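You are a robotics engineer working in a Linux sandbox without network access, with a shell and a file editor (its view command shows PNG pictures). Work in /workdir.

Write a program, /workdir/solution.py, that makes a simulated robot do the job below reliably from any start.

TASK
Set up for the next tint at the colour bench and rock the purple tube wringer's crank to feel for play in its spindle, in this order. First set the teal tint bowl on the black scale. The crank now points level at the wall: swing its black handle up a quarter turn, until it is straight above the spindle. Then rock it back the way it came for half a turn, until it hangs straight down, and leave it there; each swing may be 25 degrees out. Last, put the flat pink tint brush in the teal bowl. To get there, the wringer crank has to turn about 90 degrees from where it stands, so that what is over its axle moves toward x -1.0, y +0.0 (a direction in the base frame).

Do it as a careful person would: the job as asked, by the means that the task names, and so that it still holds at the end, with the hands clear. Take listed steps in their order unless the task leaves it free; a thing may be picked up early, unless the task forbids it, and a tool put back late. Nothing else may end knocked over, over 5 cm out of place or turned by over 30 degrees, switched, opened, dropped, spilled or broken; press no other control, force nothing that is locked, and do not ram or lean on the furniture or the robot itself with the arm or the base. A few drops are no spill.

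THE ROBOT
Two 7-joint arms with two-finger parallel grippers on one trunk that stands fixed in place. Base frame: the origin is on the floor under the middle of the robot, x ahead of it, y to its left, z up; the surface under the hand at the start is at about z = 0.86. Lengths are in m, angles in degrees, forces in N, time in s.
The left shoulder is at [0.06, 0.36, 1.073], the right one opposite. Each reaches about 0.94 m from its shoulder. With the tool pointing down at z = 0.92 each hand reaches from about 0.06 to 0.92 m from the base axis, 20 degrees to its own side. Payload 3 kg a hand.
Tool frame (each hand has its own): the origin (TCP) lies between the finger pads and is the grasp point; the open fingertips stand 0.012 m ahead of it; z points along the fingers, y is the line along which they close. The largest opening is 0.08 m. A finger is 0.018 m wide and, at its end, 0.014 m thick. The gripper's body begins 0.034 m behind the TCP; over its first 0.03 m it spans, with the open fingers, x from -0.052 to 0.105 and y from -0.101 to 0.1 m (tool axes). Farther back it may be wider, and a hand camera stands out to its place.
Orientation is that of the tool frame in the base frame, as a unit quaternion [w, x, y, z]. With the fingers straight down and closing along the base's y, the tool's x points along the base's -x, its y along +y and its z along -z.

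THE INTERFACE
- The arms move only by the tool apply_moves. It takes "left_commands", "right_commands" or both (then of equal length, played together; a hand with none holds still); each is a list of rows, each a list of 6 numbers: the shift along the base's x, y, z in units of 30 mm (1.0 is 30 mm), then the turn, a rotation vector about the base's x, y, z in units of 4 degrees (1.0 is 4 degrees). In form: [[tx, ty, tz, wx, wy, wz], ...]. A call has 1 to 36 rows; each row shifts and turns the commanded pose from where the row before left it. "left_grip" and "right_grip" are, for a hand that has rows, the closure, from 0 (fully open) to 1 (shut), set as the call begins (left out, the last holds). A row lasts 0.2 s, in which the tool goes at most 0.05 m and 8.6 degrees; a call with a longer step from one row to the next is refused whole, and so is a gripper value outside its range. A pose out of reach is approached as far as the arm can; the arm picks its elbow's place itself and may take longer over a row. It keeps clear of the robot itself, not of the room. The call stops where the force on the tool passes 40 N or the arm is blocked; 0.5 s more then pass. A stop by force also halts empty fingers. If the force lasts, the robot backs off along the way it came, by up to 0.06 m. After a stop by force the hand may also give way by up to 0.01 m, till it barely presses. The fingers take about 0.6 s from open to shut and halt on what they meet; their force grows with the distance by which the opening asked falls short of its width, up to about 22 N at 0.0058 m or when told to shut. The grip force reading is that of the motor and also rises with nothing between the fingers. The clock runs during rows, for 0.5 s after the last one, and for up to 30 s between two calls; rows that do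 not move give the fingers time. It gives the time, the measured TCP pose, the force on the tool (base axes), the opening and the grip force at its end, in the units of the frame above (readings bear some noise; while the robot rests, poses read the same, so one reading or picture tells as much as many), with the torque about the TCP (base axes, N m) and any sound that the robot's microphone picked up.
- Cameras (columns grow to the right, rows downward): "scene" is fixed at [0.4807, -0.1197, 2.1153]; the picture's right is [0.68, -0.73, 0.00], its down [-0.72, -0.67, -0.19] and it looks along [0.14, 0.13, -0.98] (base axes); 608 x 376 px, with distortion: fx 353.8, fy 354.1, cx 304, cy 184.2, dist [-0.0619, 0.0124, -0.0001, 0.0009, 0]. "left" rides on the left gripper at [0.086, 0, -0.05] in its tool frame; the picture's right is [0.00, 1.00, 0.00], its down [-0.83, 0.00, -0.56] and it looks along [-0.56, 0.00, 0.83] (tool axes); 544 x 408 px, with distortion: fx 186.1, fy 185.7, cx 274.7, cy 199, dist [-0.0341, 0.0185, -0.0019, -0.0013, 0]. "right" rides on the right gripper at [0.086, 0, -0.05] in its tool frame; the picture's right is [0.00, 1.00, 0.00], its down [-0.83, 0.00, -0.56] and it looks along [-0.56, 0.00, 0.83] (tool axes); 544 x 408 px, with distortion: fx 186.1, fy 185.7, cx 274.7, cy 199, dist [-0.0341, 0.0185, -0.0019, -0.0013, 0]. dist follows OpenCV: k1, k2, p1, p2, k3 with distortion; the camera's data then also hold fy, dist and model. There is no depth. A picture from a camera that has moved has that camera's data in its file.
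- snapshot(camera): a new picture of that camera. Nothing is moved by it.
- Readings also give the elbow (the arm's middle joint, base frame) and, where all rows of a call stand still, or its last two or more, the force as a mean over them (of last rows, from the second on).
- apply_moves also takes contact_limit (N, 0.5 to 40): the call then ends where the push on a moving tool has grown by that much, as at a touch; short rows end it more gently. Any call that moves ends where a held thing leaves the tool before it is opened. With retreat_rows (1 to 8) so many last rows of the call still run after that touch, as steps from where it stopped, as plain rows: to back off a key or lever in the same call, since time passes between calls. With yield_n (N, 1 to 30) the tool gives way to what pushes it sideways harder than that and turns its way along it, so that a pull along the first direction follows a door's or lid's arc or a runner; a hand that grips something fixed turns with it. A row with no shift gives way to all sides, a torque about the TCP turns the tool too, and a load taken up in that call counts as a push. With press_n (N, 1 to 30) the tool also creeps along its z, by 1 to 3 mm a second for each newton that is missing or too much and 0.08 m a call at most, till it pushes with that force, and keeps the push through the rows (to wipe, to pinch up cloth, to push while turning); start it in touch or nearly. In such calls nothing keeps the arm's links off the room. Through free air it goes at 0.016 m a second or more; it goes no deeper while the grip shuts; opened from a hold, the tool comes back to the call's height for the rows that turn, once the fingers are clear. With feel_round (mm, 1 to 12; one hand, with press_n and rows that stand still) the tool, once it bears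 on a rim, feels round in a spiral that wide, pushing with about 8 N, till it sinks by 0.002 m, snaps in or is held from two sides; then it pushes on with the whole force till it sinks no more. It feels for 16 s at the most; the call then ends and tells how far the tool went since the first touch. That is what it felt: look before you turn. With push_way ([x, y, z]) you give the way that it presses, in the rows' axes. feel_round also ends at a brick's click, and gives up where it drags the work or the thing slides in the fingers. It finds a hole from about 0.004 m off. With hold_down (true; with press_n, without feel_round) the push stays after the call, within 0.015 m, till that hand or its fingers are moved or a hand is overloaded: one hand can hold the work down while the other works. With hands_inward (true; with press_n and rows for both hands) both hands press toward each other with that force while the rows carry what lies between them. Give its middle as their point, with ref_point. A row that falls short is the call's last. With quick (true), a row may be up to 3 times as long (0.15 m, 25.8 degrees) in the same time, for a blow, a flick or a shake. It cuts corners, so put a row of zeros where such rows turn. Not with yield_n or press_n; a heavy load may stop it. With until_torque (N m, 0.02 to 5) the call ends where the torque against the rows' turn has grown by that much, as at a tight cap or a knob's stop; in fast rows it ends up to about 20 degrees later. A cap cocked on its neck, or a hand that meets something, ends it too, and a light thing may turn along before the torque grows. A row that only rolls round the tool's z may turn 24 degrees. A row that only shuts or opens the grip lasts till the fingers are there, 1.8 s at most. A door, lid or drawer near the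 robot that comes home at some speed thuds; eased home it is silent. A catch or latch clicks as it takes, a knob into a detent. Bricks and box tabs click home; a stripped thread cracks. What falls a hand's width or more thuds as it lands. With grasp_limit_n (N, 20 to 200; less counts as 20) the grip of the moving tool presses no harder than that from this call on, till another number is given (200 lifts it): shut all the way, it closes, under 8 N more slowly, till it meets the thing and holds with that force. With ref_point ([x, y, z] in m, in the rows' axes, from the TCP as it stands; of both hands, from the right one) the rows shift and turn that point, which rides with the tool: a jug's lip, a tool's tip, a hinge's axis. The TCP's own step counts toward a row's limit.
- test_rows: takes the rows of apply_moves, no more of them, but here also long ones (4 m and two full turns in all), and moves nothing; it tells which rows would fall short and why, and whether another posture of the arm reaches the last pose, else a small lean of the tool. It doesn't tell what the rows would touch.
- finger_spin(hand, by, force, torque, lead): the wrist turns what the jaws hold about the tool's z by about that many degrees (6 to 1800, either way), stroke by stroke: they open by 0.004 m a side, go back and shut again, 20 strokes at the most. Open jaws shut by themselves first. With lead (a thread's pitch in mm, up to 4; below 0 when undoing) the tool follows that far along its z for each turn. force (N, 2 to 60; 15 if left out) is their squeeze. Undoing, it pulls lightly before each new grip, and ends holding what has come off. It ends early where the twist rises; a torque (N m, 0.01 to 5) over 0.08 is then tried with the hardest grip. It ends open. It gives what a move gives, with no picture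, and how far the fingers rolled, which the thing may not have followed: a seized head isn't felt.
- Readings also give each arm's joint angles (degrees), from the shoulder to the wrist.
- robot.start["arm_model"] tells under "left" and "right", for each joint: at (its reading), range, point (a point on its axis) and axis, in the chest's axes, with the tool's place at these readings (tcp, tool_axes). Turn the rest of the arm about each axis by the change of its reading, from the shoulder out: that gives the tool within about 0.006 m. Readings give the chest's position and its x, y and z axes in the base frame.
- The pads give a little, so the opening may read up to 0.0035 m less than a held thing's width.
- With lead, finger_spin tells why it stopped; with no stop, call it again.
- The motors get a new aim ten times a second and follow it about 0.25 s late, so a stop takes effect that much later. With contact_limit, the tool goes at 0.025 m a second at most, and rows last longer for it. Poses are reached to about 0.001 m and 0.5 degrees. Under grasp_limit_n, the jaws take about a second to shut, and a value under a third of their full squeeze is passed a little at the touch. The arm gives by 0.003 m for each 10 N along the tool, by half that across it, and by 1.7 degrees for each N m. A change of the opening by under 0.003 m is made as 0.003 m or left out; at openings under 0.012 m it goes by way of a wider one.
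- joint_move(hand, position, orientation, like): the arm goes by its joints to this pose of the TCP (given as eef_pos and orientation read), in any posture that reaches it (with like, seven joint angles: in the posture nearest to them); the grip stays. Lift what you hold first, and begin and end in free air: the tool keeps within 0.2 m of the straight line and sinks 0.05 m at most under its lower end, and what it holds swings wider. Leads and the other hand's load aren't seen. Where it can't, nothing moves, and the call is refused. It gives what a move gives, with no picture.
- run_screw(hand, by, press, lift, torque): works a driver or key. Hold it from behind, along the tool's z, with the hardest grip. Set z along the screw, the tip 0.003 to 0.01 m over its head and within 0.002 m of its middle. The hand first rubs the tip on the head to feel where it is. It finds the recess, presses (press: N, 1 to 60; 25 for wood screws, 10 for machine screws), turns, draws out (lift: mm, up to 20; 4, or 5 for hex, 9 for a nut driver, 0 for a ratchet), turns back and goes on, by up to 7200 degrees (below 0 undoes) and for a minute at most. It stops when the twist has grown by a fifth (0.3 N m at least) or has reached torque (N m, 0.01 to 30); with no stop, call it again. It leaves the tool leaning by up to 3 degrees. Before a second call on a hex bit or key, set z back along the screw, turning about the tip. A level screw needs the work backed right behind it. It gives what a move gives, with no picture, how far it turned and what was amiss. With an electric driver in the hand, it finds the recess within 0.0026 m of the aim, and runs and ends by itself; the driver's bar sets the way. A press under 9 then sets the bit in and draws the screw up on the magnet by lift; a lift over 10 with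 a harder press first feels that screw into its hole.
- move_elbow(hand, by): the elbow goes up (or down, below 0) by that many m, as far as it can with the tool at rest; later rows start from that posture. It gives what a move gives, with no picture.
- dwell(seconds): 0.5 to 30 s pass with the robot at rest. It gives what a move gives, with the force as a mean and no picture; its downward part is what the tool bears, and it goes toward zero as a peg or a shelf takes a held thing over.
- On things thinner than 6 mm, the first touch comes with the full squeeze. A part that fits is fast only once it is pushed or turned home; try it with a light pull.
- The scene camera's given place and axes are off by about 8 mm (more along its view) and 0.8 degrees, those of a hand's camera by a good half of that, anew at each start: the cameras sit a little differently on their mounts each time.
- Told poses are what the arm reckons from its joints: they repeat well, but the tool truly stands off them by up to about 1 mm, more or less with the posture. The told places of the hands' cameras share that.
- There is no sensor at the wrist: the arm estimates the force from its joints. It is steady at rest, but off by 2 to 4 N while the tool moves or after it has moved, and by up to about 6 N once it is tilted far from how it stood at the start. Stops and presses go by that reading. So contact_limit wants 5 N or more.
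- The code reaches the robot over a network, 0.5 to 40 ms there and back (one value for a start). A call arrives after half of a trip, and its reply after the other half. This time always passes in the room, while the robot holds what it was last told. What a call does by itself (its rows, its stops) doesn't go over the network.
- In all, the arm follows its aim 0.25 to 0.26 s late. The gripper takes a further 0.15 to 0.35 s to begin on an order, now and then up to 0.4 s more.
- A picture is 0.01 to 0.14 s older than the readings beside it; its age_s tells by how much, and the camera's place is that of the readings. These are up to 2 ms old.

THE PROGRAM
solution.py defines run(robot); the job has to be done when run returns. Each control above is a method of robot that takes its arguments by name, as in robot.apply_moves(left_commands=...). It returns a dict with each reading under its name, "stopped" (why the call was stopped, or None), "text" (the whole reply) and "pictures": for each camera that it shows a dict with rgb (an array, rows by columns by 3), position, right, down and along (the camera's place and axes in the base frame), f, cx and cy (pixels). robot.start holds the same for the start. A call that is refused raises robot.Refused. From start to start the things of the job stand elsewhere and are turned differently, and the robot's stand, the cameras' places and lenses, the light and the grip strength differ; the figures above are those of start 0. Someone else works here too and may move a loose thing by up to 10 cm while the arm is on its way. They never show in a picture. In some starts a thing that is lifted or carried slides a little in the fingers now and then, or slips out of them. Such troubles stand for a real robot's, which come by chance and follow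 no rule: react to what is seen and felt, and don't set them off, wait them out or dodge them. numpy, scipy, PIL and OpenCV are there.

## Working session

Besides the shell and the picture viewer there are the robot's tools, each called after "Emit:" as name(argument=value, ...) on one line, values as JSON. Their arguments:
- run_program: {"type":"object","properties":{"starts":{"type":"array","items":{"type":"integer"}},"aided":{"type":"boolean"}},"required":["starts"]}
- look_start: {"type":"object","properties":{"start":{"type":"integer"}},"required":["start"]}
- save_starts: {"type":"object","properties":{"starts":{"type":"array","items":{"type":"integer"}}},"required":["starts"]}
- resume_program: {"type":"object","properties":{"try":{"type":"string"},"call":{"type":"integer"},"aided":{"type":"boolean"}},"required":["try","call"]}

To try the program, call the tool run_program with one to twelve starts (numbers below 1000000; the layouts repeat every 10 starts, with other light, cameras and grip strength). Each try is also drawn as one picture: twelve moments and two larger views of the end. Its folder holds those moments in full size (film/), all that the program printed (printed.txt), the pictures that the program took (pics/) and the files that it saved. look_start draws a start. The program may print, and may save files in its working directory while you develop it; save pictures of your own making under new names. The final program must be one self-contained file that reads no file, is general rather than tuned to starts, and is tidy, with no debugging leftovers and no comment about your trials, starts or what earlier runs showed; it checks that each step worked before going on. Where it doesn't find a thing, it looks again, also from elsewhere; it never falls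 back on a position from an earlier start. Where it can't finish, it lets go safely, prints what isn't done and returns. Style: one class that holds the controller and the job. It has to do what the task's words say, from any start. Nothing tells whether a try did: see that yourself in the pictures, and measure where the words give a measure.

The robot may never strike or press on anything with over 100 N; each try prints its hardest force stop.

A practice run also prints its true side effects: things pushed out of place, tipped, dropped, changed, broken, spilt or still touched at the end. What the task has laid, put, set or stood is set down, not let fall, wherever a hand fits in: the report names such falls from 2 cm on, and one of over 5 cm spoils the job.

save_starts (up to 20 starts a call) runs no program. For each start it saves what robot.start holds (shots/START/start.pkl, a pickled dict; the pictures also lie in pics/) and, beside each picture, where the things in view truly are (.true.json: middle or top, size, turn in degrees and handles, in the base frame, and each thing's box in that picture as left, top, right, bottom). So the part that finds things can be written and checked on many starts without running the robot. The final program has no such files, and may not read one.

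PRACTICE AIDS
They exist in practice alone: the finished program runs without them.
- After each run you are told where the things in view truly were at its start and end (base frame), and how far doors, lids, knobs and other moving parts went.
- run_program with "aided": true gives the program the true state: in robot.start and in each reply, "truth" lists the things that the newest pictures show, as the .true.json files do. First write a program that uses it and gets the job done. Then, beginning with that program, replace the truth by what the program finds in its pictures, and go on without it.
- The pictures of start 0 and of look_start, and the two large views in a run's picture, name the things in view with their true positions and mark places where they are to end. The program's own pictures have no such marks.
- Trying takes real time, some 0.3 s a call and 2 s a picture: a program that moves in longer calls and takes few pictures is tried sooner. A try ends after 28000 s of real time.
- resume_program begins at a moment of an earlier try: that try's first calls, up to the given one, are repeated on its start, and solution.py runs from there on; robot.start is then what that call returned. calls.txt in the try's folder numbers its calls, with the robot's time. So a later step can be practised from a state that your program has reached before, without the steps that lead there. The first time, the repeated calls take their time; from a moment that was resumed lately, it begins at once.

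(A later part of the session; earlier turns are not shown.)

View /workdir/pics/sc_a.png

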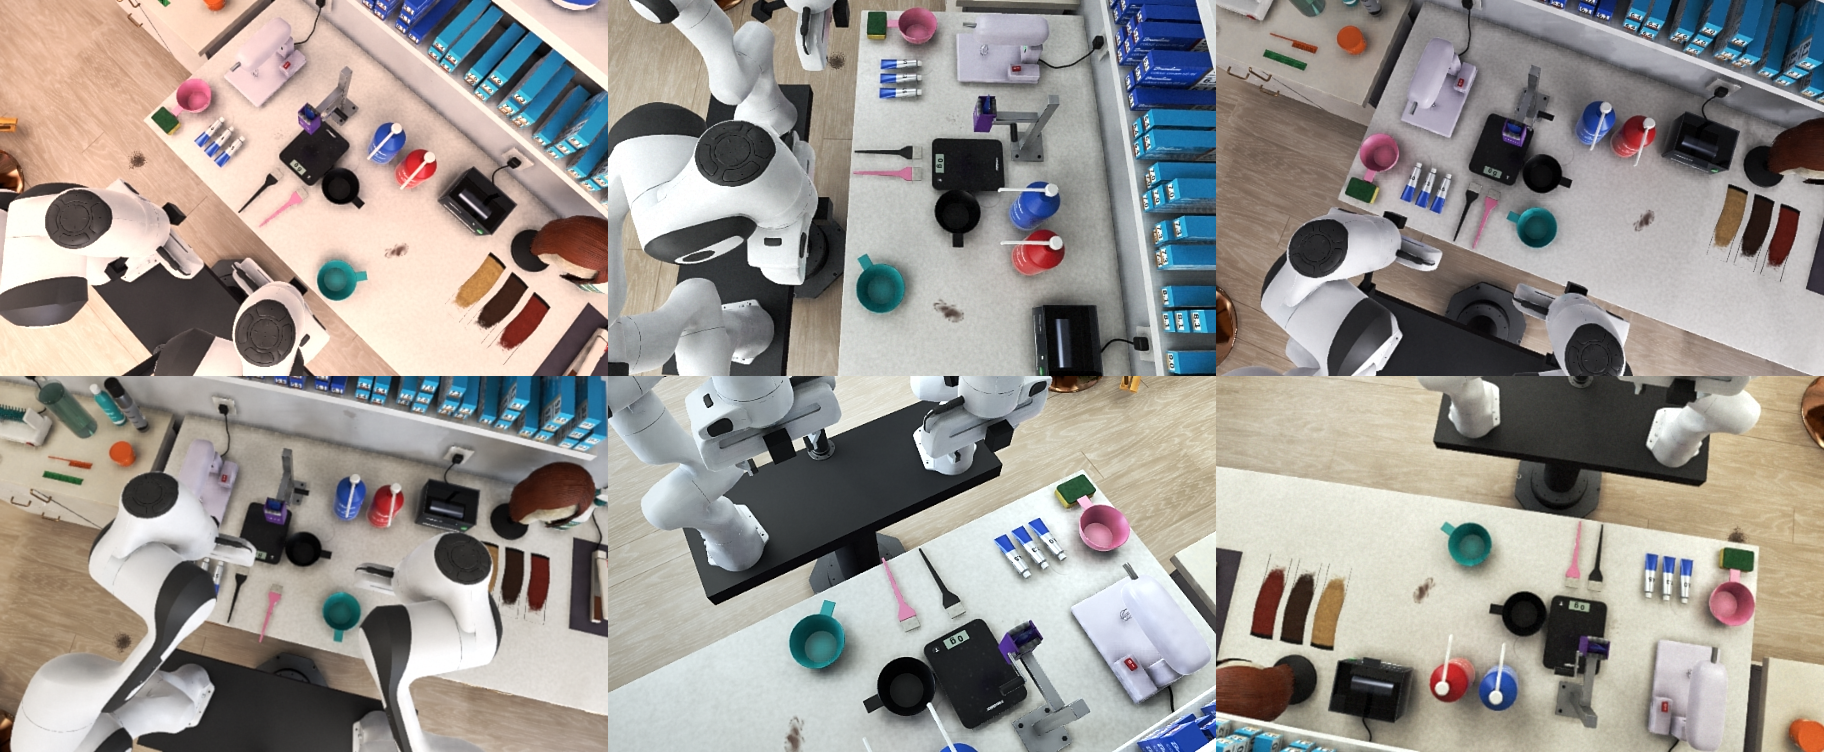

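View /workdir/pics/sc_b.png

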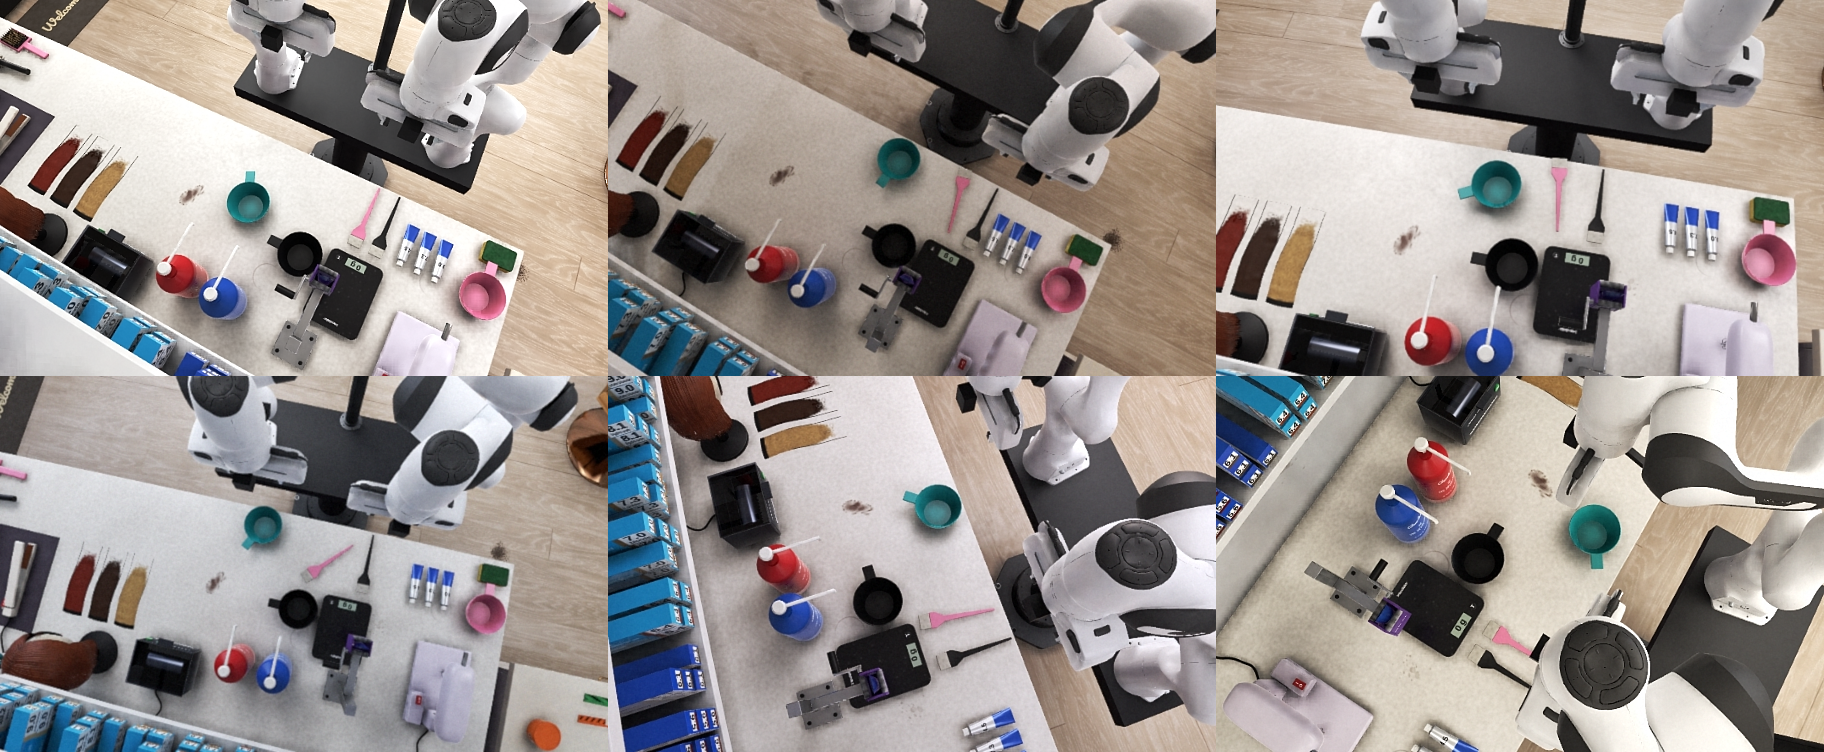

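```bash
cd /workdir; cat > crop.py <<'E'
import json,pickle,numpy as np,cv2
def proj(p,P):
    P=np.atleast_2d(P)-p['position']
    x=P@p['right'];y=P@p['down'];z=P@p['along']
    x=x/z;y=y/z;k1,k2,p1,p2,k3=p['dist'];r=x*x+y*y
    g=1+k1*r+k2*r*r+k3*r**3
    return np.c_[p['f']*(x*g+2*p1*x*y+p2*(r+2*x*x))+p['cx'],p['fy']*(y*g+p1*(r+2*y*y)+2*p2*x*y)+p['cy']]
def truth(s):
    th={}
    for c in ['scene','left','right']:
        for t in json.load(open(f'shots/{s}/pics/000_{c}.true.json'))['things']:
            th.setdefault(t['name'],t)
    return th
if __name__=='__main__':
    tiles=[]
    for s in [1,4,6,11,12,16,17,18]:
        d=pickle.load(open(f'shots/{s}/start.pkl','rb'));p=d['pictures']['scene']
        u=proj(p,np.array(truth(s)['wringer crank']['pivot'])+[0.03,0,-.05])[0]
        im=cv2.getRectSubPix(p['rgb'],(150,150),tuple(u.astype(np.float32)))
        tiles.append(cv2.resize(im,None,fx=3,fy=3,interpolation=cv2.INTER_CUBIC))
    cv2.imwrite('pics/t.png',np.vstack([np.hstack(tiles[:4]),np.hstack(tiles[4:])])[...,::-1])
E
python3 crop.py
```

```text
(no output)
```

View /workdir/pics/t.png

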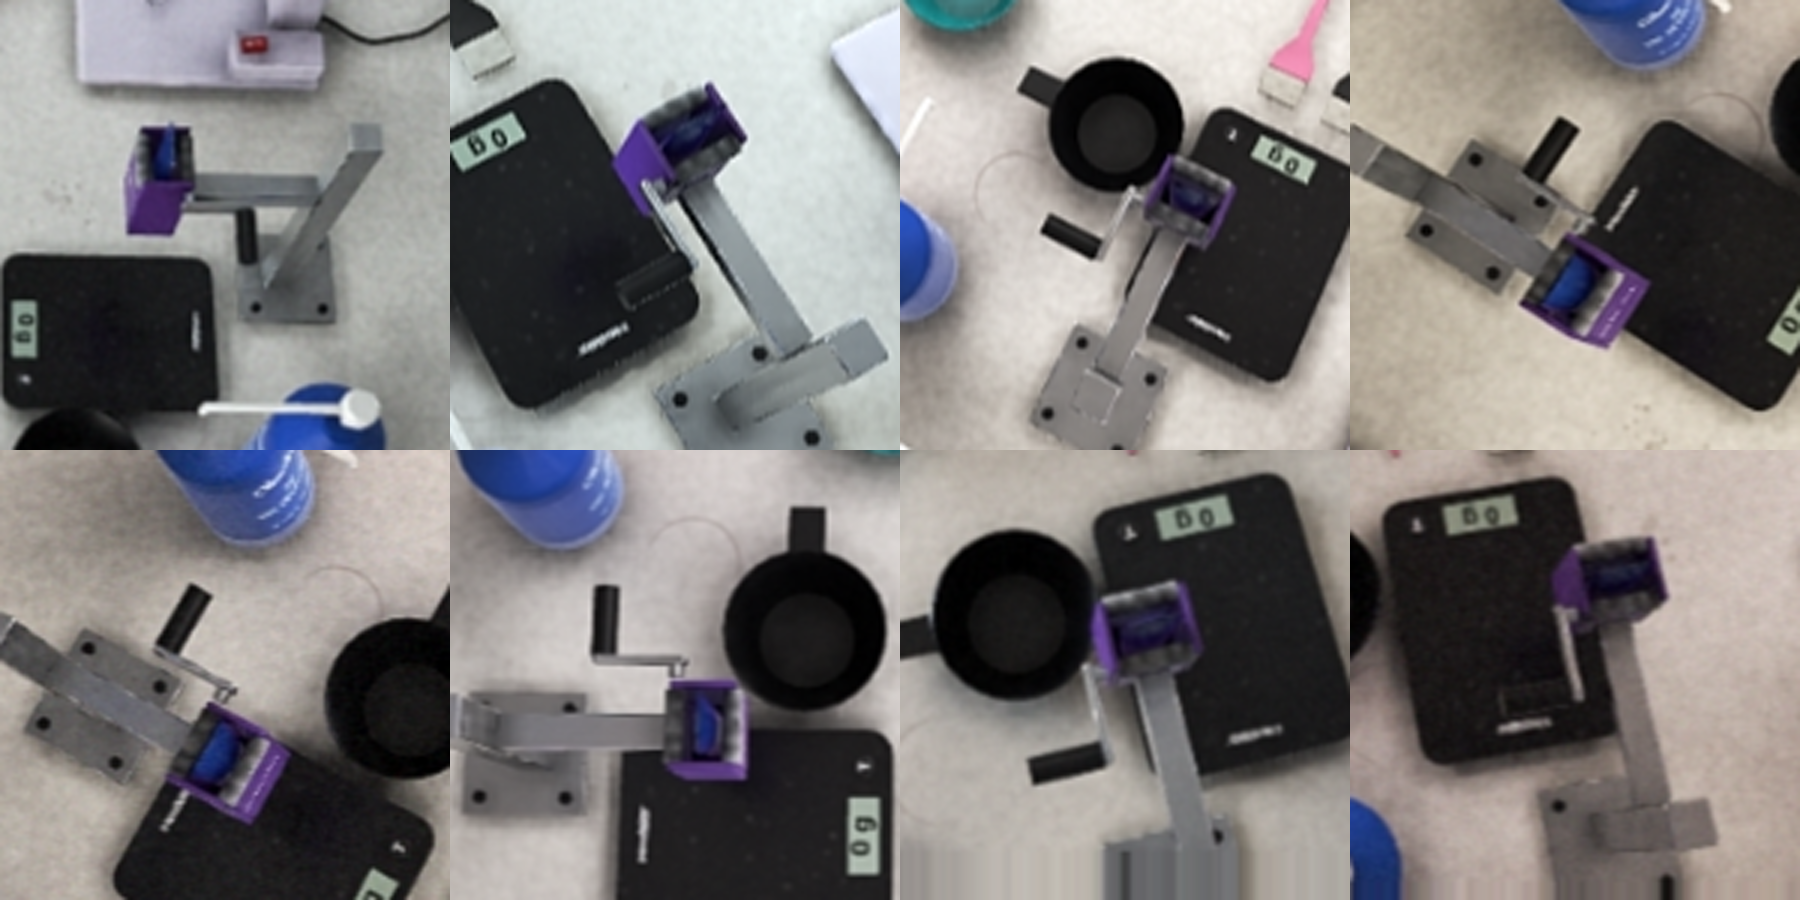

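```bash
mkdir -p /workdir/dev; cd /workdir; cat > dev/base.py <<'E'
import numpy as np, cv2, pickle, os
from scipy.spatial.transform import Rotation as Rot
np.set_printoptions(precision=4,suppress=True,linewidth=160)
def unit(v):
    v=np.asarray(v,float);return v/np.linalg.norm(v)
def frame(z,x):
    z=unit(z);x=unit(np.asarray(x,float)-z*np.dot(x,z));return np.c_[x,np.cross(z,x),z]
def quat(R):
    q=Rot.from_matrix(R).as_quat();return [float(q[3]),*map(float,q[:3])]
class B:
    def __init__(s,robot):
        s.r=robot;s.last=robot.start;s.n=0;s.truth={}
        s.upd(robot.start)
    def upd(s,r):
        s.last=r
        t=r.get('truth')
        if t:
            if isinstance(t,dict): t=t.get('things',t)
            for a in t: s.truth[a['name']]=a
        return r
    def pose(s,h):
        q=s.last[h+'_orientation'];return np.array(s.last[h+'_eef_pos']),Rot.from_quat([*q[1:],q[0]]).as_matrix()
    def go(s,h,p,R=None,step=0.04,turn=7,**k):
        p0,R0=s.pose(h)
        if R is None:R=R0
        d=np.asarray(p)-p0;w=np.degrees(Rot.from_matrix(R@R0.T).as_rotvec())
        n=max(1,int(np.ceil(max(np.linalg.norm(d)/step,np.linalg.norm(w)/turn))))
        rows=[[*(d/n/0.03),*(w/n/4)]]*n
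        while rows:
            r=s.upd(s.r.apply_moves(**{h+'_commands':rows[:36]},**k));rows=rows[36:]
            if r['stopped']:print('STOP',r['stopped']);break
        p1,R1=s.pose(h);print(h,'err',p1-p,np.degrees(Rot.from_matrix(R@R1.T).magnitude()).round(1),r[h+'_joint angles'],r[h+'_force'])
        return r
    def grip(s,h,g,**k):
        r=s.upd(s.r.apply_moves(**{h+'_commands':[[0]*6],h+'_grip':g},**k));print('grip',r[h+'_gripper_width'],r[h+'_gripper_force']);return r
    def jm(s,h,p,R,**k):
        try:
            r=s.upd(s.r.joint_move(hand=h,position=list(map(float,p)),orientation=quat(R),**k));print('jm',r[h+'_eef_pos'],r[h+'_joint angles'],r['stopped'])
        except s.r.Refused as e: print('refused',e)
    def snap(s,c):
        r=s.r.snapshot(camera=c)
        t=r.get('truth')
        if t:
            for a in t: s.truth[a['name']]=a
        return r
E
cat dev/base.py > solution.py; cat >> solution.py <<'E'
def run(robot):
    b=B(robot)
    print(robot.start['truth'])
    pv=np.array(b.truth['wringer crank']['pivot'])
    r=b.snap('scene');print(r.keys(),r['text'])
    r=b.go('left',[0.35,0.45,1.35]);print(r.keys(),r['text'])
    D=frame([0,0,-1],[-1,0,0])
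    b.go('right',[0.55,-0.2,1.08],D);b.snap('right')
    b.go('right',[0.55,0.05,1.05],D);b.snap('right')
    b.go('right',[0.62,0.13,1.10],frame([.6,0,-.8],[-1,0,0]));b.snap('right')
    b.go('right',[0.68,0.13,1.15],frame([.8,0,-.6],[-1,0,0]));b.snap('right')
    b.go('right',[0.68,0.0,1.15],frame([.7,.5,-.6],[-1,-.6,0]));b.snap('right')
    b.go('right',[0.78,0.0,1.22],frame([.3,.5,-.6],[-.3,-1,0]));b.snap('right')
    b.snap('left');b.snap('scene')
E
```

```text
(no output)
```

Emit:
run_program(starts=[0], aided=true)

```text
start 0: the program ran to its end; ended at 15 s after 16 calls; force stops 0; side effects: none; picture: runs/003_start0/film.png
truly, at the start (base frame, m): tint bowl middle [0.495, -0.262, 0.888], turned -37.0 degrees; kitchen scale pan top [0.778, 0.115, 0.878], turned -90.0 degrees; wringer crank middle [0.838, 0.1, 1.108], turned to 90.0 degrees (shut 0.0, open 360.0); tint brush middle [0.529, 0.052, 0.863], turned -8.0 degrees
truly, at the end (base frame, m): tint bowl middle [0.495, -0.262, 0.888], turned -37.0 degrees; kitchen scale pan top [0.778, 0.115, 0.878], turned -90.0 degrees; wringer crank middle [0.838, 0.1, 1.108], turned to 90.0 degrees (shut 0.0, open 360.0); tint brush middle [0.529, 0.052, 0.863], turned -8.0 degrees; 20 vol developer pump middle [0.904, -0.06, 1.105], slid to -0.0 (shut 0.0, open 0.013); colour cream tube middle [0.78, 0.16, 1.08], turned -90.0 degrees; 30 vol developer pump middle [0.904, -0.19, 1.105], slid to -0.0 (shut 0.0, open 0.013); 20 vol developer bottle middle [0.93, -0.06, 0.966], turned -90.0 degrees; tint bowl middle [0.722, -0.063, 0.888], turned -90.0 degrees; hair colour box middle [1.089, -0.022, 1.376], turned -90.0 degrees; hair colour box middle [1.085, -0.062, 1.376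], turned -90.0 degrees; hair colour box middle [1.091, 0.04, 1.376], turned -90.0 degrees; hair colour box middle [1.091, 0.08, 1.376], turned -90.0 degrees; 30 vol developer bottle middle [0.93, -0.19, 0.966], turned -90.0 degrees; hair colour box middle [1.093, -0.022, 1.408], turned -90.0 degrees; hair colour box middle [1.088, -0.062, 1.408], turned -90.0 degrees
truly, parts that move: wringer crank turns from 0 (shut) to 360 (open) degrees: 90 at the start, 90 to 90 on the way, 90 at the end; 30 vol developer pump slides from 0 (shut) to 13 (open) mm: -0 at the start, -0 to -0 on the way, -0 at the end; 20 vol developer pump slides from 0 (shut) to 13 (open) mm: -0 at the start, -0 to -0 on the way, -0 at the end; kitchen scale tare button slides from 0 (shut) to 2 (open) mm: -0 at the start, -0 to -0 on the way, -0 at the end; mixer head turns from 0 (shut) to 65 (open) degrees: -0 at the start, -0 to -0 on the way, -0 at the end; mixer switch turns from -12 (shut) to 12 (open) degrees: -12 at the start, -12 to -12 on the way, -12 at the end; mixer whisk turns from 0 (shut) to 360 (open) degrees: 0 at the start, 0 to 0 on the way, 0 at the end
dles': [[0.549, -0.303, 0.912]]}, {'name': 'kitchen scale pan', 'top': [0.778, 0.115, 0.878], 'size': [0.146, 0.14], 'yaw': -90.0}, {'name': 'wringer crank', 'centre': [0.838, 0.1, 1.108], 'handles': [[0.847, 0.088, 1.108]], 'moves': 'turns', 'axis': [0.0, -1.0, 0.0], 'pivot': [0.799, 0.128, 1.108], 'now': 90.0, 'shut_open': [0.0, 360.0]}, {'name': 'tint brush', 'centre': [0.529, 0.052, 0.863], 'size': [0.21, 0.044, 0.007], 'yaw': -8.0, 'tilt': 0, 'foot_top_z': [0.86, 0.867]}]
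dict_keys(['stopped', 'text', 'taken', 'truth', 'pictures']) taken
left err [-0.0004  0.0007 -0.0003] 0.2 [28.6, -44.7, -23.2, 111.3, -16.8, 110.1, 5.6] [-0.2, -0.2, 0.3]
dict_keys(['stopped', 'text', 't', 'left_eef_pos', 'left_orientation', 'left_force', 'left_ft_torque', 'left_gripper_width', 'left_gripper_force', 'left_joint angles', 'left_elbow', 'right_eef_pos', 'right_orientation', 'right_force', 'right_ft_torque', 'right_gripper_width', 'right_gripper_force', 'right_joint angles', 'right_elbow', "left joints allow a turn about the tool's z of", 'chest position', 'chest axes', 'truth', 'pictures']) t: 2.6
left_eef_pos: [0.3496, 0.4507, 1.3497]
left_orientation: [-0.001, 0.001, 1.0, -0.003]
left_force: [-0.2, -0.2, 0.3]
left_ft_torque: [0.01, 0.07, 0.05]
left_gripper_width: 0.08
left_gripper_force: 0.0
left_joint angles: [28.6, -44.7, -23.2, 111.3, -16.8, 110.1, 5.6]
left_elbow: [-0.0719, 0.4689, 1.3508]
right_eef_pos: [0.3822, -0.1496, 1.4199]
right_orientation: [0.0, 0.0, 1.0, 0.002]
right_force: [-0.6, -0.1, -1.2]
right_ft_torque: [-0.1, -0.23, 0.07]
right_gripper_width: 0.08
right_gripper_force: 0.1
right_joint angles: [18.7, -19.1, 9.9, 85.4, 3.7, 113.3, 29.5]
right_elbow: [0.0301, -0.355, 1.3981]
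left joints allow a turn about the tool's z of: [350.0, -230.0]
chest position: [-0.0001, -0.0003, 1.0729]
chest axes: [[1.0, 0.0, 0.0], [0.0, 1.0, 0.0003], [0.0, -0.0003, 1.0]]
right err [-0.0001  0.0008  0.0001] 0.3 [13.8, -5.7, 4.2, 123.9, 0.8, 61.9, 17.6] [-0.5, -0.7, -0.7]
right err [ 0.0002  0.0002 -0.0005] 0.6 [27.0, 17.4, 14.7, 99.1, -5.5, 64.3, 43.6] [-0.6, -0.6, -0.7]
right err [-0.0004  0.0001  0.0004] 0.5 [39.5, 22.3, 6.4, 92.8, -40.6, 44.4, 69.0] [-0.8, 1.2, -1.7]
right err [ 0.      0.0003 -0.0005] 0.3 [42.7, 25.9, -0.5, 85.3, -57.1, 39.6, 78.9] [-0.1, 2.2, -0.5]
right err [-0.0001  0.0004  0.    ] 0.3 [-8.9, 14.8, 38.4, 115.5, -20.0, -1.6, 16.4] [-1.2, 0.8, -1.2]
right err [-0.0001 -0.0016  0.0005] 0.3 [-18.9, 44.1, 64.8, 72.5, -21.5, 44.6, -45.6] [-0.2, 1.2, -1.5]
```

```bash
cd /workdir; ls runs/003_start0 runs/003_start0/pics runs/003_start0/film; cat runs/003_start0/calls.txt; cat > dev/mont.py <<'E'
import sys,cv2,numpy as np
def mont(ims,out,cols=3,scale=1.0):
    ims=[cv2.resize(i,None,fx=scale,fy=scale,interpolation=cv2.INTER_CUBIC if scale>=1 else cv2.INTER_AREA) for i in ims]
    h=max(i.shape[0] for i in ims);w=max(i.shape[1] for i in ims)
    rows=(len(ims)+cols-1)//cols
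    M=np.zeros((h*rows,w*cols,3),np.uint8)
    for k,i in enumerate(ims): M[h*(k//cols):h*(k//cols)+i.shape[0],w*(k%cols):w*(k%cols)+i.shape[1]]=i
    cv2.imwrite(out,M)
if __name__=='__main__':
    ims=[]
    for f in sys.argv[3:]:
        i=cv2.imread(f);cv2.putText(i,f.split('/')[-1],(3,14),0,.5,(0,255,255),1);ims.append(i)
    mont(ims,'pics/t.png',int(sys.argv[1]),float(sys.argv[2]))
E
python3 dev/mont.py 3 1.15 runs/003_start0/pics/*right.png
```

```text
runs/003_start0:
calls.txt
film
film.png
pics
printed.txt
solution.py

runs/003_start0/film:
00_0s.png
01_0s.png
02_0s.png
03_0s.png
04_5s.png
05_5s.png
06_12s.png
07_12s.png
08_15s.png
09_15s.png
10_15s.png
11_15s.png

runs/003_start0/pics:
000_left.json
000_left.png
000_right.json
000_right.png
000_scene.json
000_scene.png
001_scene.json
001_scene.png
005_right.json
005_right.png
007_right.json
007_right.png
009_right.json
009_right.png
011_right.json
011_right.png
014_right.json
014_right.png
016_right.json
016_right.png
017_left.json
017_left.png
018_scene.json
018_scene.png
1 0.1 s snapshot
2 2.6 s apply_moves
3 5.1 s apply_moves
4 5.1 s snapshot
5 7.0 s apply_moves
6 7.1 s snapshot
7 8.8 s apply_moves
8 8.8 s snapshot
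9 9.9 s apply_moves
10 10.0 s snapshot
11 12.3 s apply_moves
12 12.4 s snapshot
13 15.3 s apply_moves
14 15.3 s snapshot
15 15.3 s snapshot
16 15.3 s snapshot
```

View /workdir/pics/t.png

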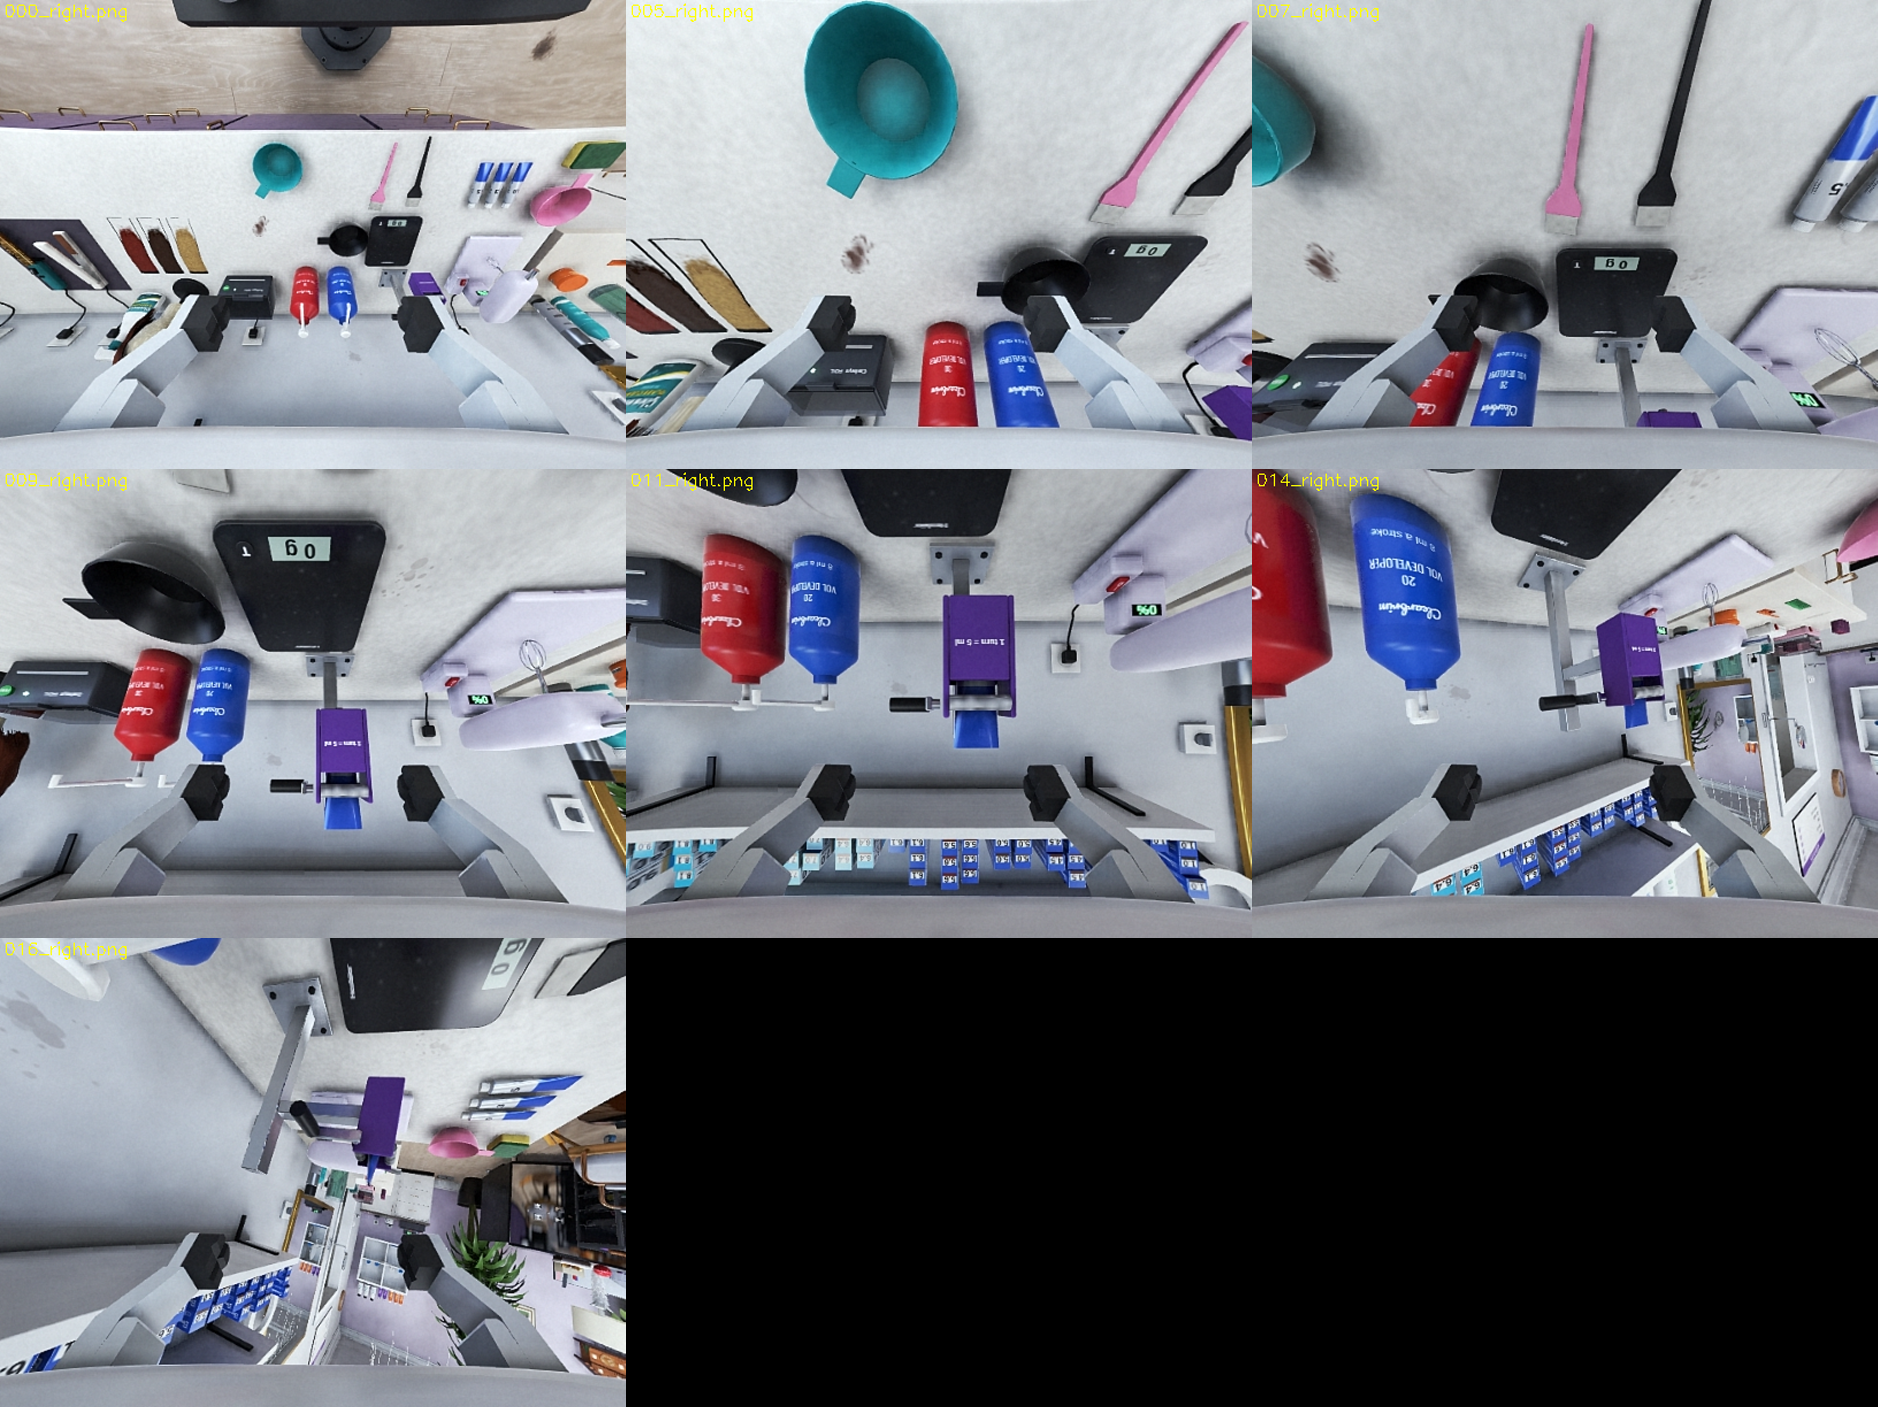

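View /workdir/runs/003_start0/film.png

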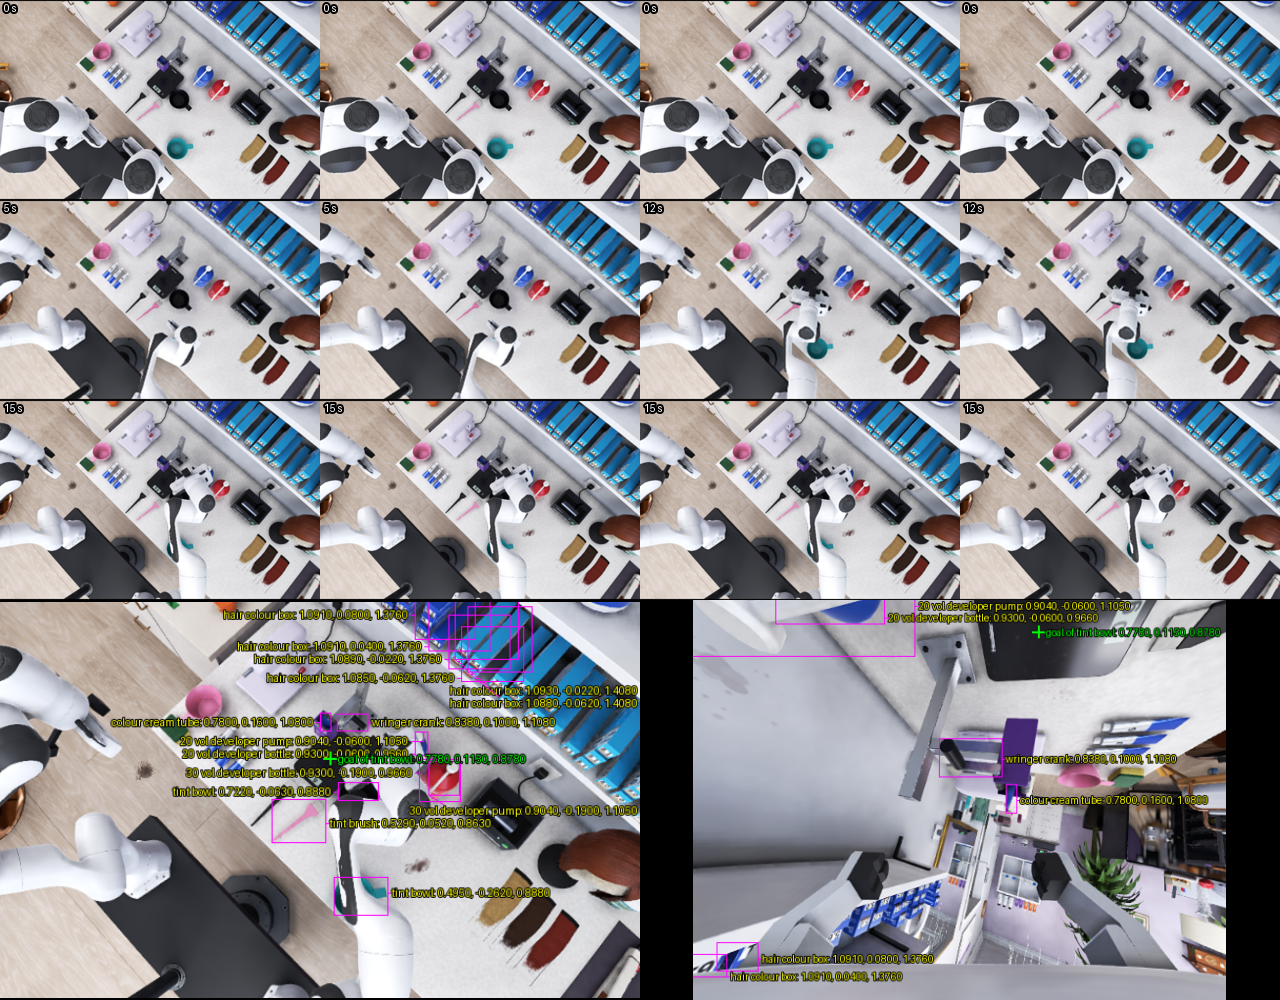

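```bash
cd /workdir; cat > dev/vis.py <<'E'
import json,pickle,numpy as np,cv2,sys
sys.path.insert(0,'/workdir/dev')
from mont import mont
np.set_printoptions(precision=4,suppress=True,linewidth=160)
def load(f):
    p={k:(np.array(v) if isinstance(v,list) else v) for k,v in json.load(open(f[:-4]+'.json')).items()}
    p['rgb']=cv2.imread(f)[...,::-1].copy();return p
def proj(p,P):
    P=np.atleast_2d(P)-p['position']
    x=P@p['right'];y=P@p['down'];z=P@p['along']
    x=x/z;y=y/z;k1,k2,p1,p2,k3=p['dist'];r=x*x+y*y
    g=1+k1*r+k2*r*r+k3*r**3
    return np.c_[p['f']*(x*g+2*p1*x*y+p2*(r+2*x*x))+p['cx'],p['fy']*(y*g+p1*(r+2*y*y)+2*p2*x*y)+p['cy']]
def rays(p,uv):
    K=np.array([[p['f'],0,p['cx']],[0,p['fy'],p['cy']],[0,0,1]])
    n=cv2.undistortPointsIter(np.array(uv,float).reshape(-1,1,2),K,p['dist'],None,None,(3,30,1e-8)).reshape(-1,2)
    d=n[:,:1]*p['right']+n[:,1:]*p['down']+p['along'];return d/np.linalg.norm(d,axis=1,keepdims=True)
def onz(p,uv,z,ax=2):
    d=rays(p,uv);return p['position']+d*((z-p['position'][ax])/d[:,ax])[:,None]
def tri(obs):
    A=np.zeros((3,3));b=np.zeros(3)
    for p,uv in obs:
        d=rays(p,[uv])[0];M=np.eye(3)-np.outer(d,d);A+=M;b+=M@p['position']
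    return np.linalg.solve(A,b)
def box(lo,hi):
    L=[];c=[lo,hi]
    for a in range(3):
        for i in (0,1):
            for j in (0,1):
                p=[0,0,0];q=[0,0,0];b,d=(a+1)%3,(a+2)%3
                p[a]=lo[a];q[a]=hi[a];p[b]=q[b]=c[i][b];p[d]=q[d]=c[j][d];L.append(np.linspace(p,q,8))
    return L
def circ(c,r,ax=2):
    t=np.linspace(0,2*np.pi,40);P=np.tile(np.array(c,float),(40,1));P[:,(ax+1)%3]+=r*np.cos(t);P[:,(ax+2)%3]+=r*np.sin(t);return [P]
def zoom(p,c,half,S,lines=(),gam=0.7,ticks=True):
    u=np.round(proj(p,c)[0] if len(c)==3 else c).astype(int);x0,y0=u-half
    im=cv2.copyMakeBorder(p['rgb'][...,::-1],400,400,400,400,0)[y0+400:y0+400+2*half,x0+400:x0+400+2*half]
    im=(255*(im/255.)**gam).astype(np.uint8)
    im=cv2.resize(im,None,fx=S,fy=S,interpolation=cv2.INTER_CUBIC)
    for L in lines:
        q=(proj(p,L)-[x0,y0]+.5)*S-.5
        cv2.polylines(im,[(q*16).astype(np.int32)],False,(0,255,0),1,cv2.LINE_AA,4)
    if ticks:
        for x in range((x0//20+1)*20,x0+2*half,20):
            X=int((x-x0+.5)*S);cv2.line(im,(X,0),(X,8),(0,0,255));cv2.putText(im,str(x),(X-12,20),0,.4,(0,0,255))
        for y in range((y0//20+1)*20,y0+2*half,20):
            Y=int((y-y0+.5)*S);cv2.line(im,(0,Y),(8,Y),(0,0,255));cv2.putText(im,str(y),(10,Y+4),0,.4,(0,0,255))
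    return im
def truth(s):
    th={}
    for c in ['scene','left','right']:
        for t in json.load(open(f'/workdir/shots/{s}/pics/000_{c}.true.json'))['things']:
            th.setdefault(t['name'],t)
    return th
E
cat > dev/a.py <<'E'
from vis import *
P={n:load(f'runs/003_start0/pics/{n:03d}_right.png') for n in (5,7,9,11,14,16)}
pv=np.array([0.799,0.128,1.108])
L=circ(pv,.003,1)+circ([.847,.088,1.108],.008,1)
mont([zoom(P[n],pv+[.02,0,-.02],75,5,L) for n in (9,11,14,16)],'pics/t.png',2)
for n in P:print(n,P[n]['position'])
E
python3 dev/a.py
```

```text
5 [ 0.4633 -0.1999  1.1294]
7 [0.4634 0.0503 1.098 ]
9 [0.5201 0.1291 1.0877]
11 [0.5874 0.1299 1.1091]
14 [ 0.599  -0.043   1.1077]
16 [ 0.7561 -0.0971  1.1987]
```

View /workdir/pics/t.png

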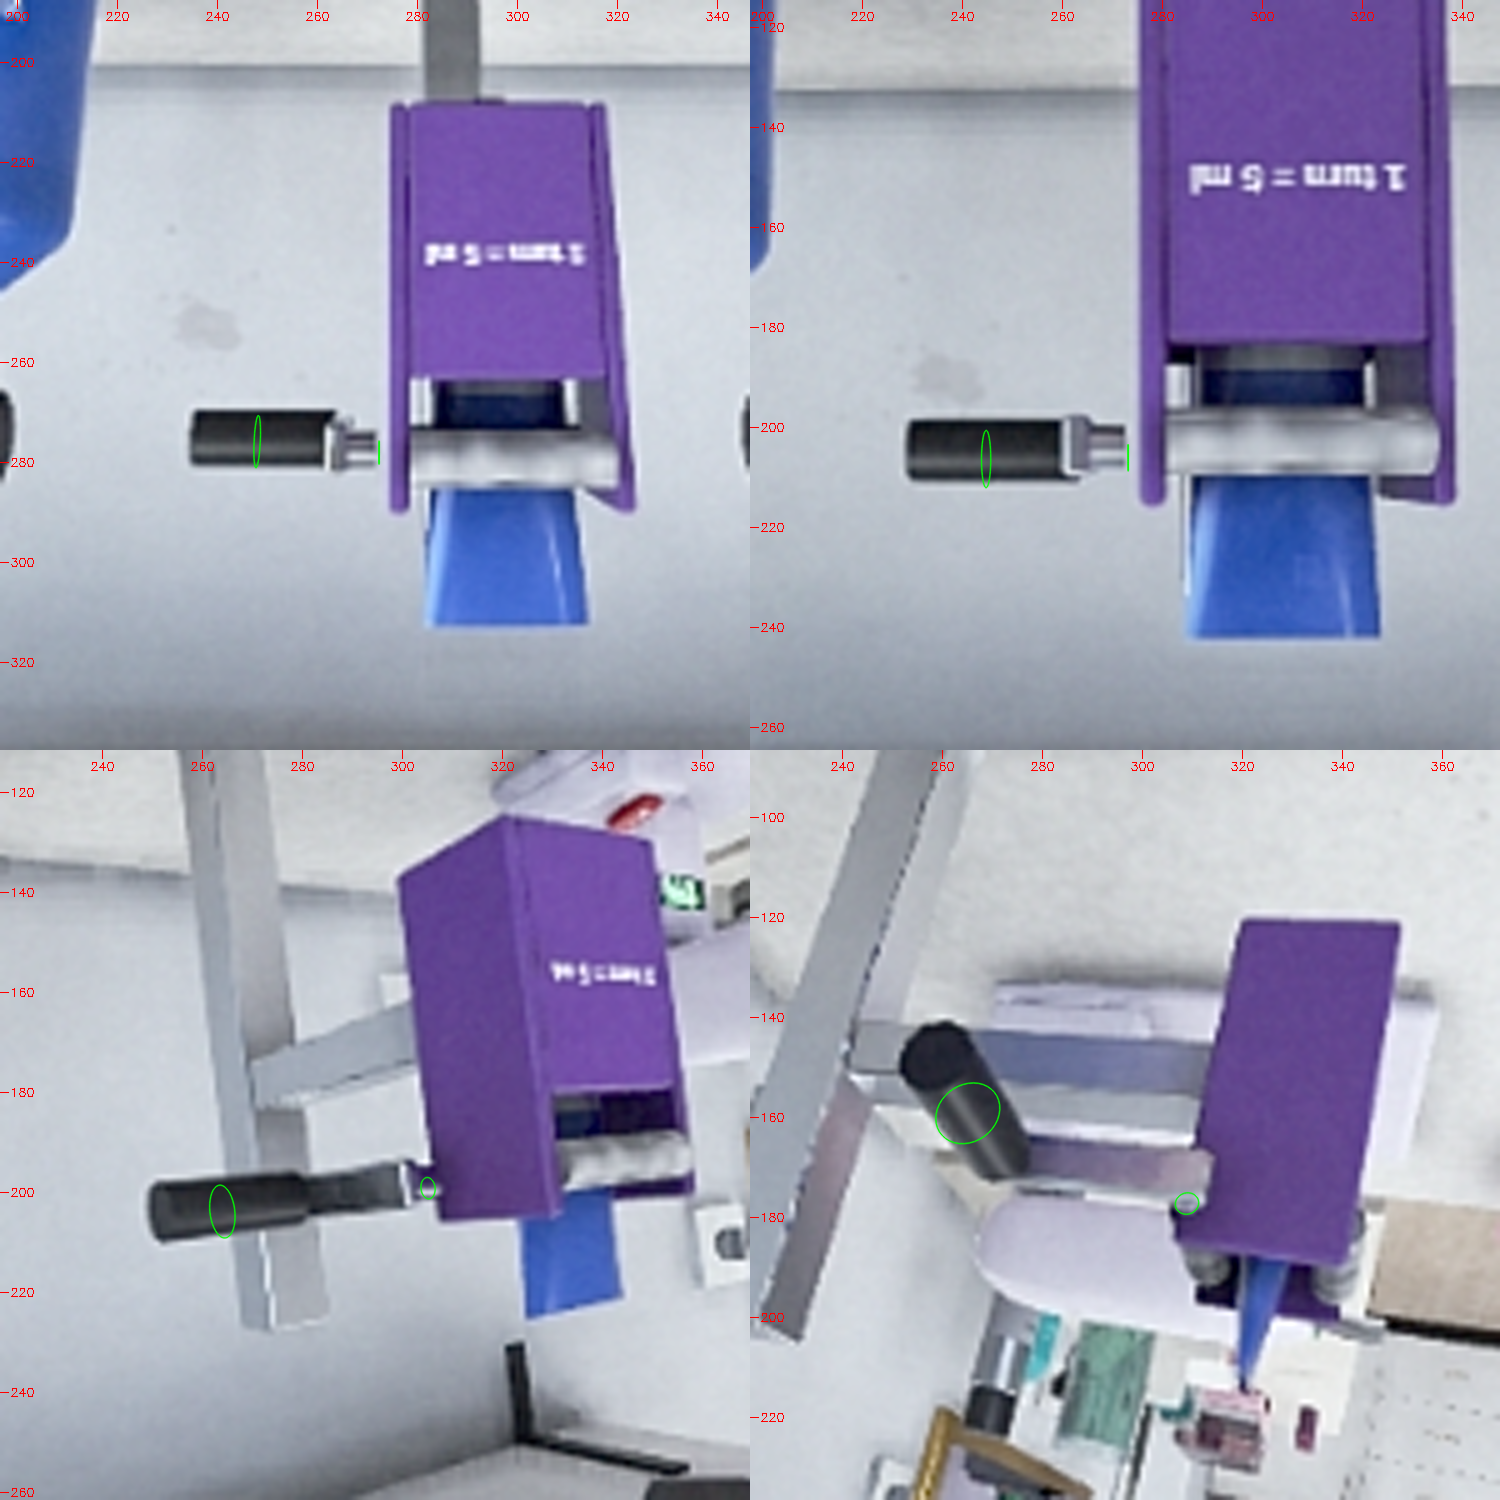

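```bash
cd /workdir; cat > dev/a.py <<'E'
from vis import *
P={n:load(f'runs/003_start0/pics/{n:03d}_right.png') for n in (5,7,9,11,14,16)}
pv=np.array([0.799,0.128,1.108])
def T(name,**k):
    o=[(P[int(n[1:])],uv) for n,uv in k.items()];x=tri(o);print(name,x,x-pv,[np.round(proj(p,x)[0]-uv,1) for p,uv in o])
T('front bottom right',p9=(274.7,208),p14=(321,124.3),p16=(351.5,121.3))
T('front top right',p9=(274.7,290),p11=(275.7,215.3),p14=(330,205),p16=(341.5,189.5))
T('back bottom right',p14=(299.3,136.5),p16=(319.7,120.3))
T('back top right',p14=(307,206),p16=(308,185))
T('front bottom left',p9=(317.5,208),p14=(349.7,130))
T('front top left',p9=(323.5,290),p11=(338.5,215),p14=(358.5,200))
T('handle end',p9=(235,275),p11=(229.3,204.5),p14=(250.5,204),p16=(258.5,147))
T('post top fr',p14=(273,228),p16=(232,204))
print(onz(P[11],[(263,198),(263,210.5),(260,203),(265.5,203),(277,203)],0.847,0)-pv, onz(P[11],[(260,203),(265.5,203),(272.5,203)],0.793,0)-pv)
L=[]
mont([zoom(P[9],[.778,.115,.87],110,4,L,.5),zoom(P[5],[.48,-.25,.88],110,4,L),zoom(P[7],[.529,.052,.86],110,4,L),zoom(P[11],[.9,-.08,1.03],110,4,L)],'pics/t.png',2)
E
python3 dev/a.py
```

```text
front bottom right [0.758  0.1316 1.0184] [-0.041   0.0036 -0.0896] [array([0.3, 0.1]), array([-0.5,  0. ]), array([0.4, 0. ])]
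front top right [0.7571 0.1307 1.1177] [-0.0419  0.0027  0.0097] [array([-0.2, -0.2]), array([0. , 1.2]), array([ 0.2, -0.7]), array([-0.2, -0.1])]
back bottom right [0.8016 0.1329 1.0174] [ 0.0026  0.0049 -0.0906] [array([-0.2, -0.2]), array([0.1, 0.3])]
back top right [0.7984 0.1296 1.118 ] [-0.0006  0.0016  0.01  ] [array([0.1, 0.1]), array([-0. , -0.1])]
front bottom left [0.758  0.1884 1.0187] [-0.041   0.0604 -0.0893] [array([0.1, 0.3]), array([-0. , -0.3])]
front top left [0.7575 0.1881 1.1176] [-0.0415  0.0601  0.0096] [array([ 0. , -0.8]), array([-0.2,  1. ]), array([ 0.1, -0. ])]
handle end [0.8475 0.0663 1.1059] [ 0.0485 -0.0617 -0.0021] [array([-0.2, -0.6]), array([0. , 0.4]), array([-0.1, -0.1]), array([0. , 0.7])]
post top fr [0.9017 0.132  1.1581] [0.1027 0.004  0.0501] [array([1. , 1.4]), array([-0.5, -2.2])]
[[ 0.048  -0.0145 -0.0116]
 [ 0.048  -0.0146  0.0059]
 [ 0.048  -0.0187 -0.0046]
 [ 0.048  -0.0111 -0.0045]
 [ 0.048   0.005  -0.0045]] [[-0.006  -0.0144 -0.0034]
 [-0.006  -0.0084 -0.0034]
 [-0.006  -0.0006 -0.0033]]
```

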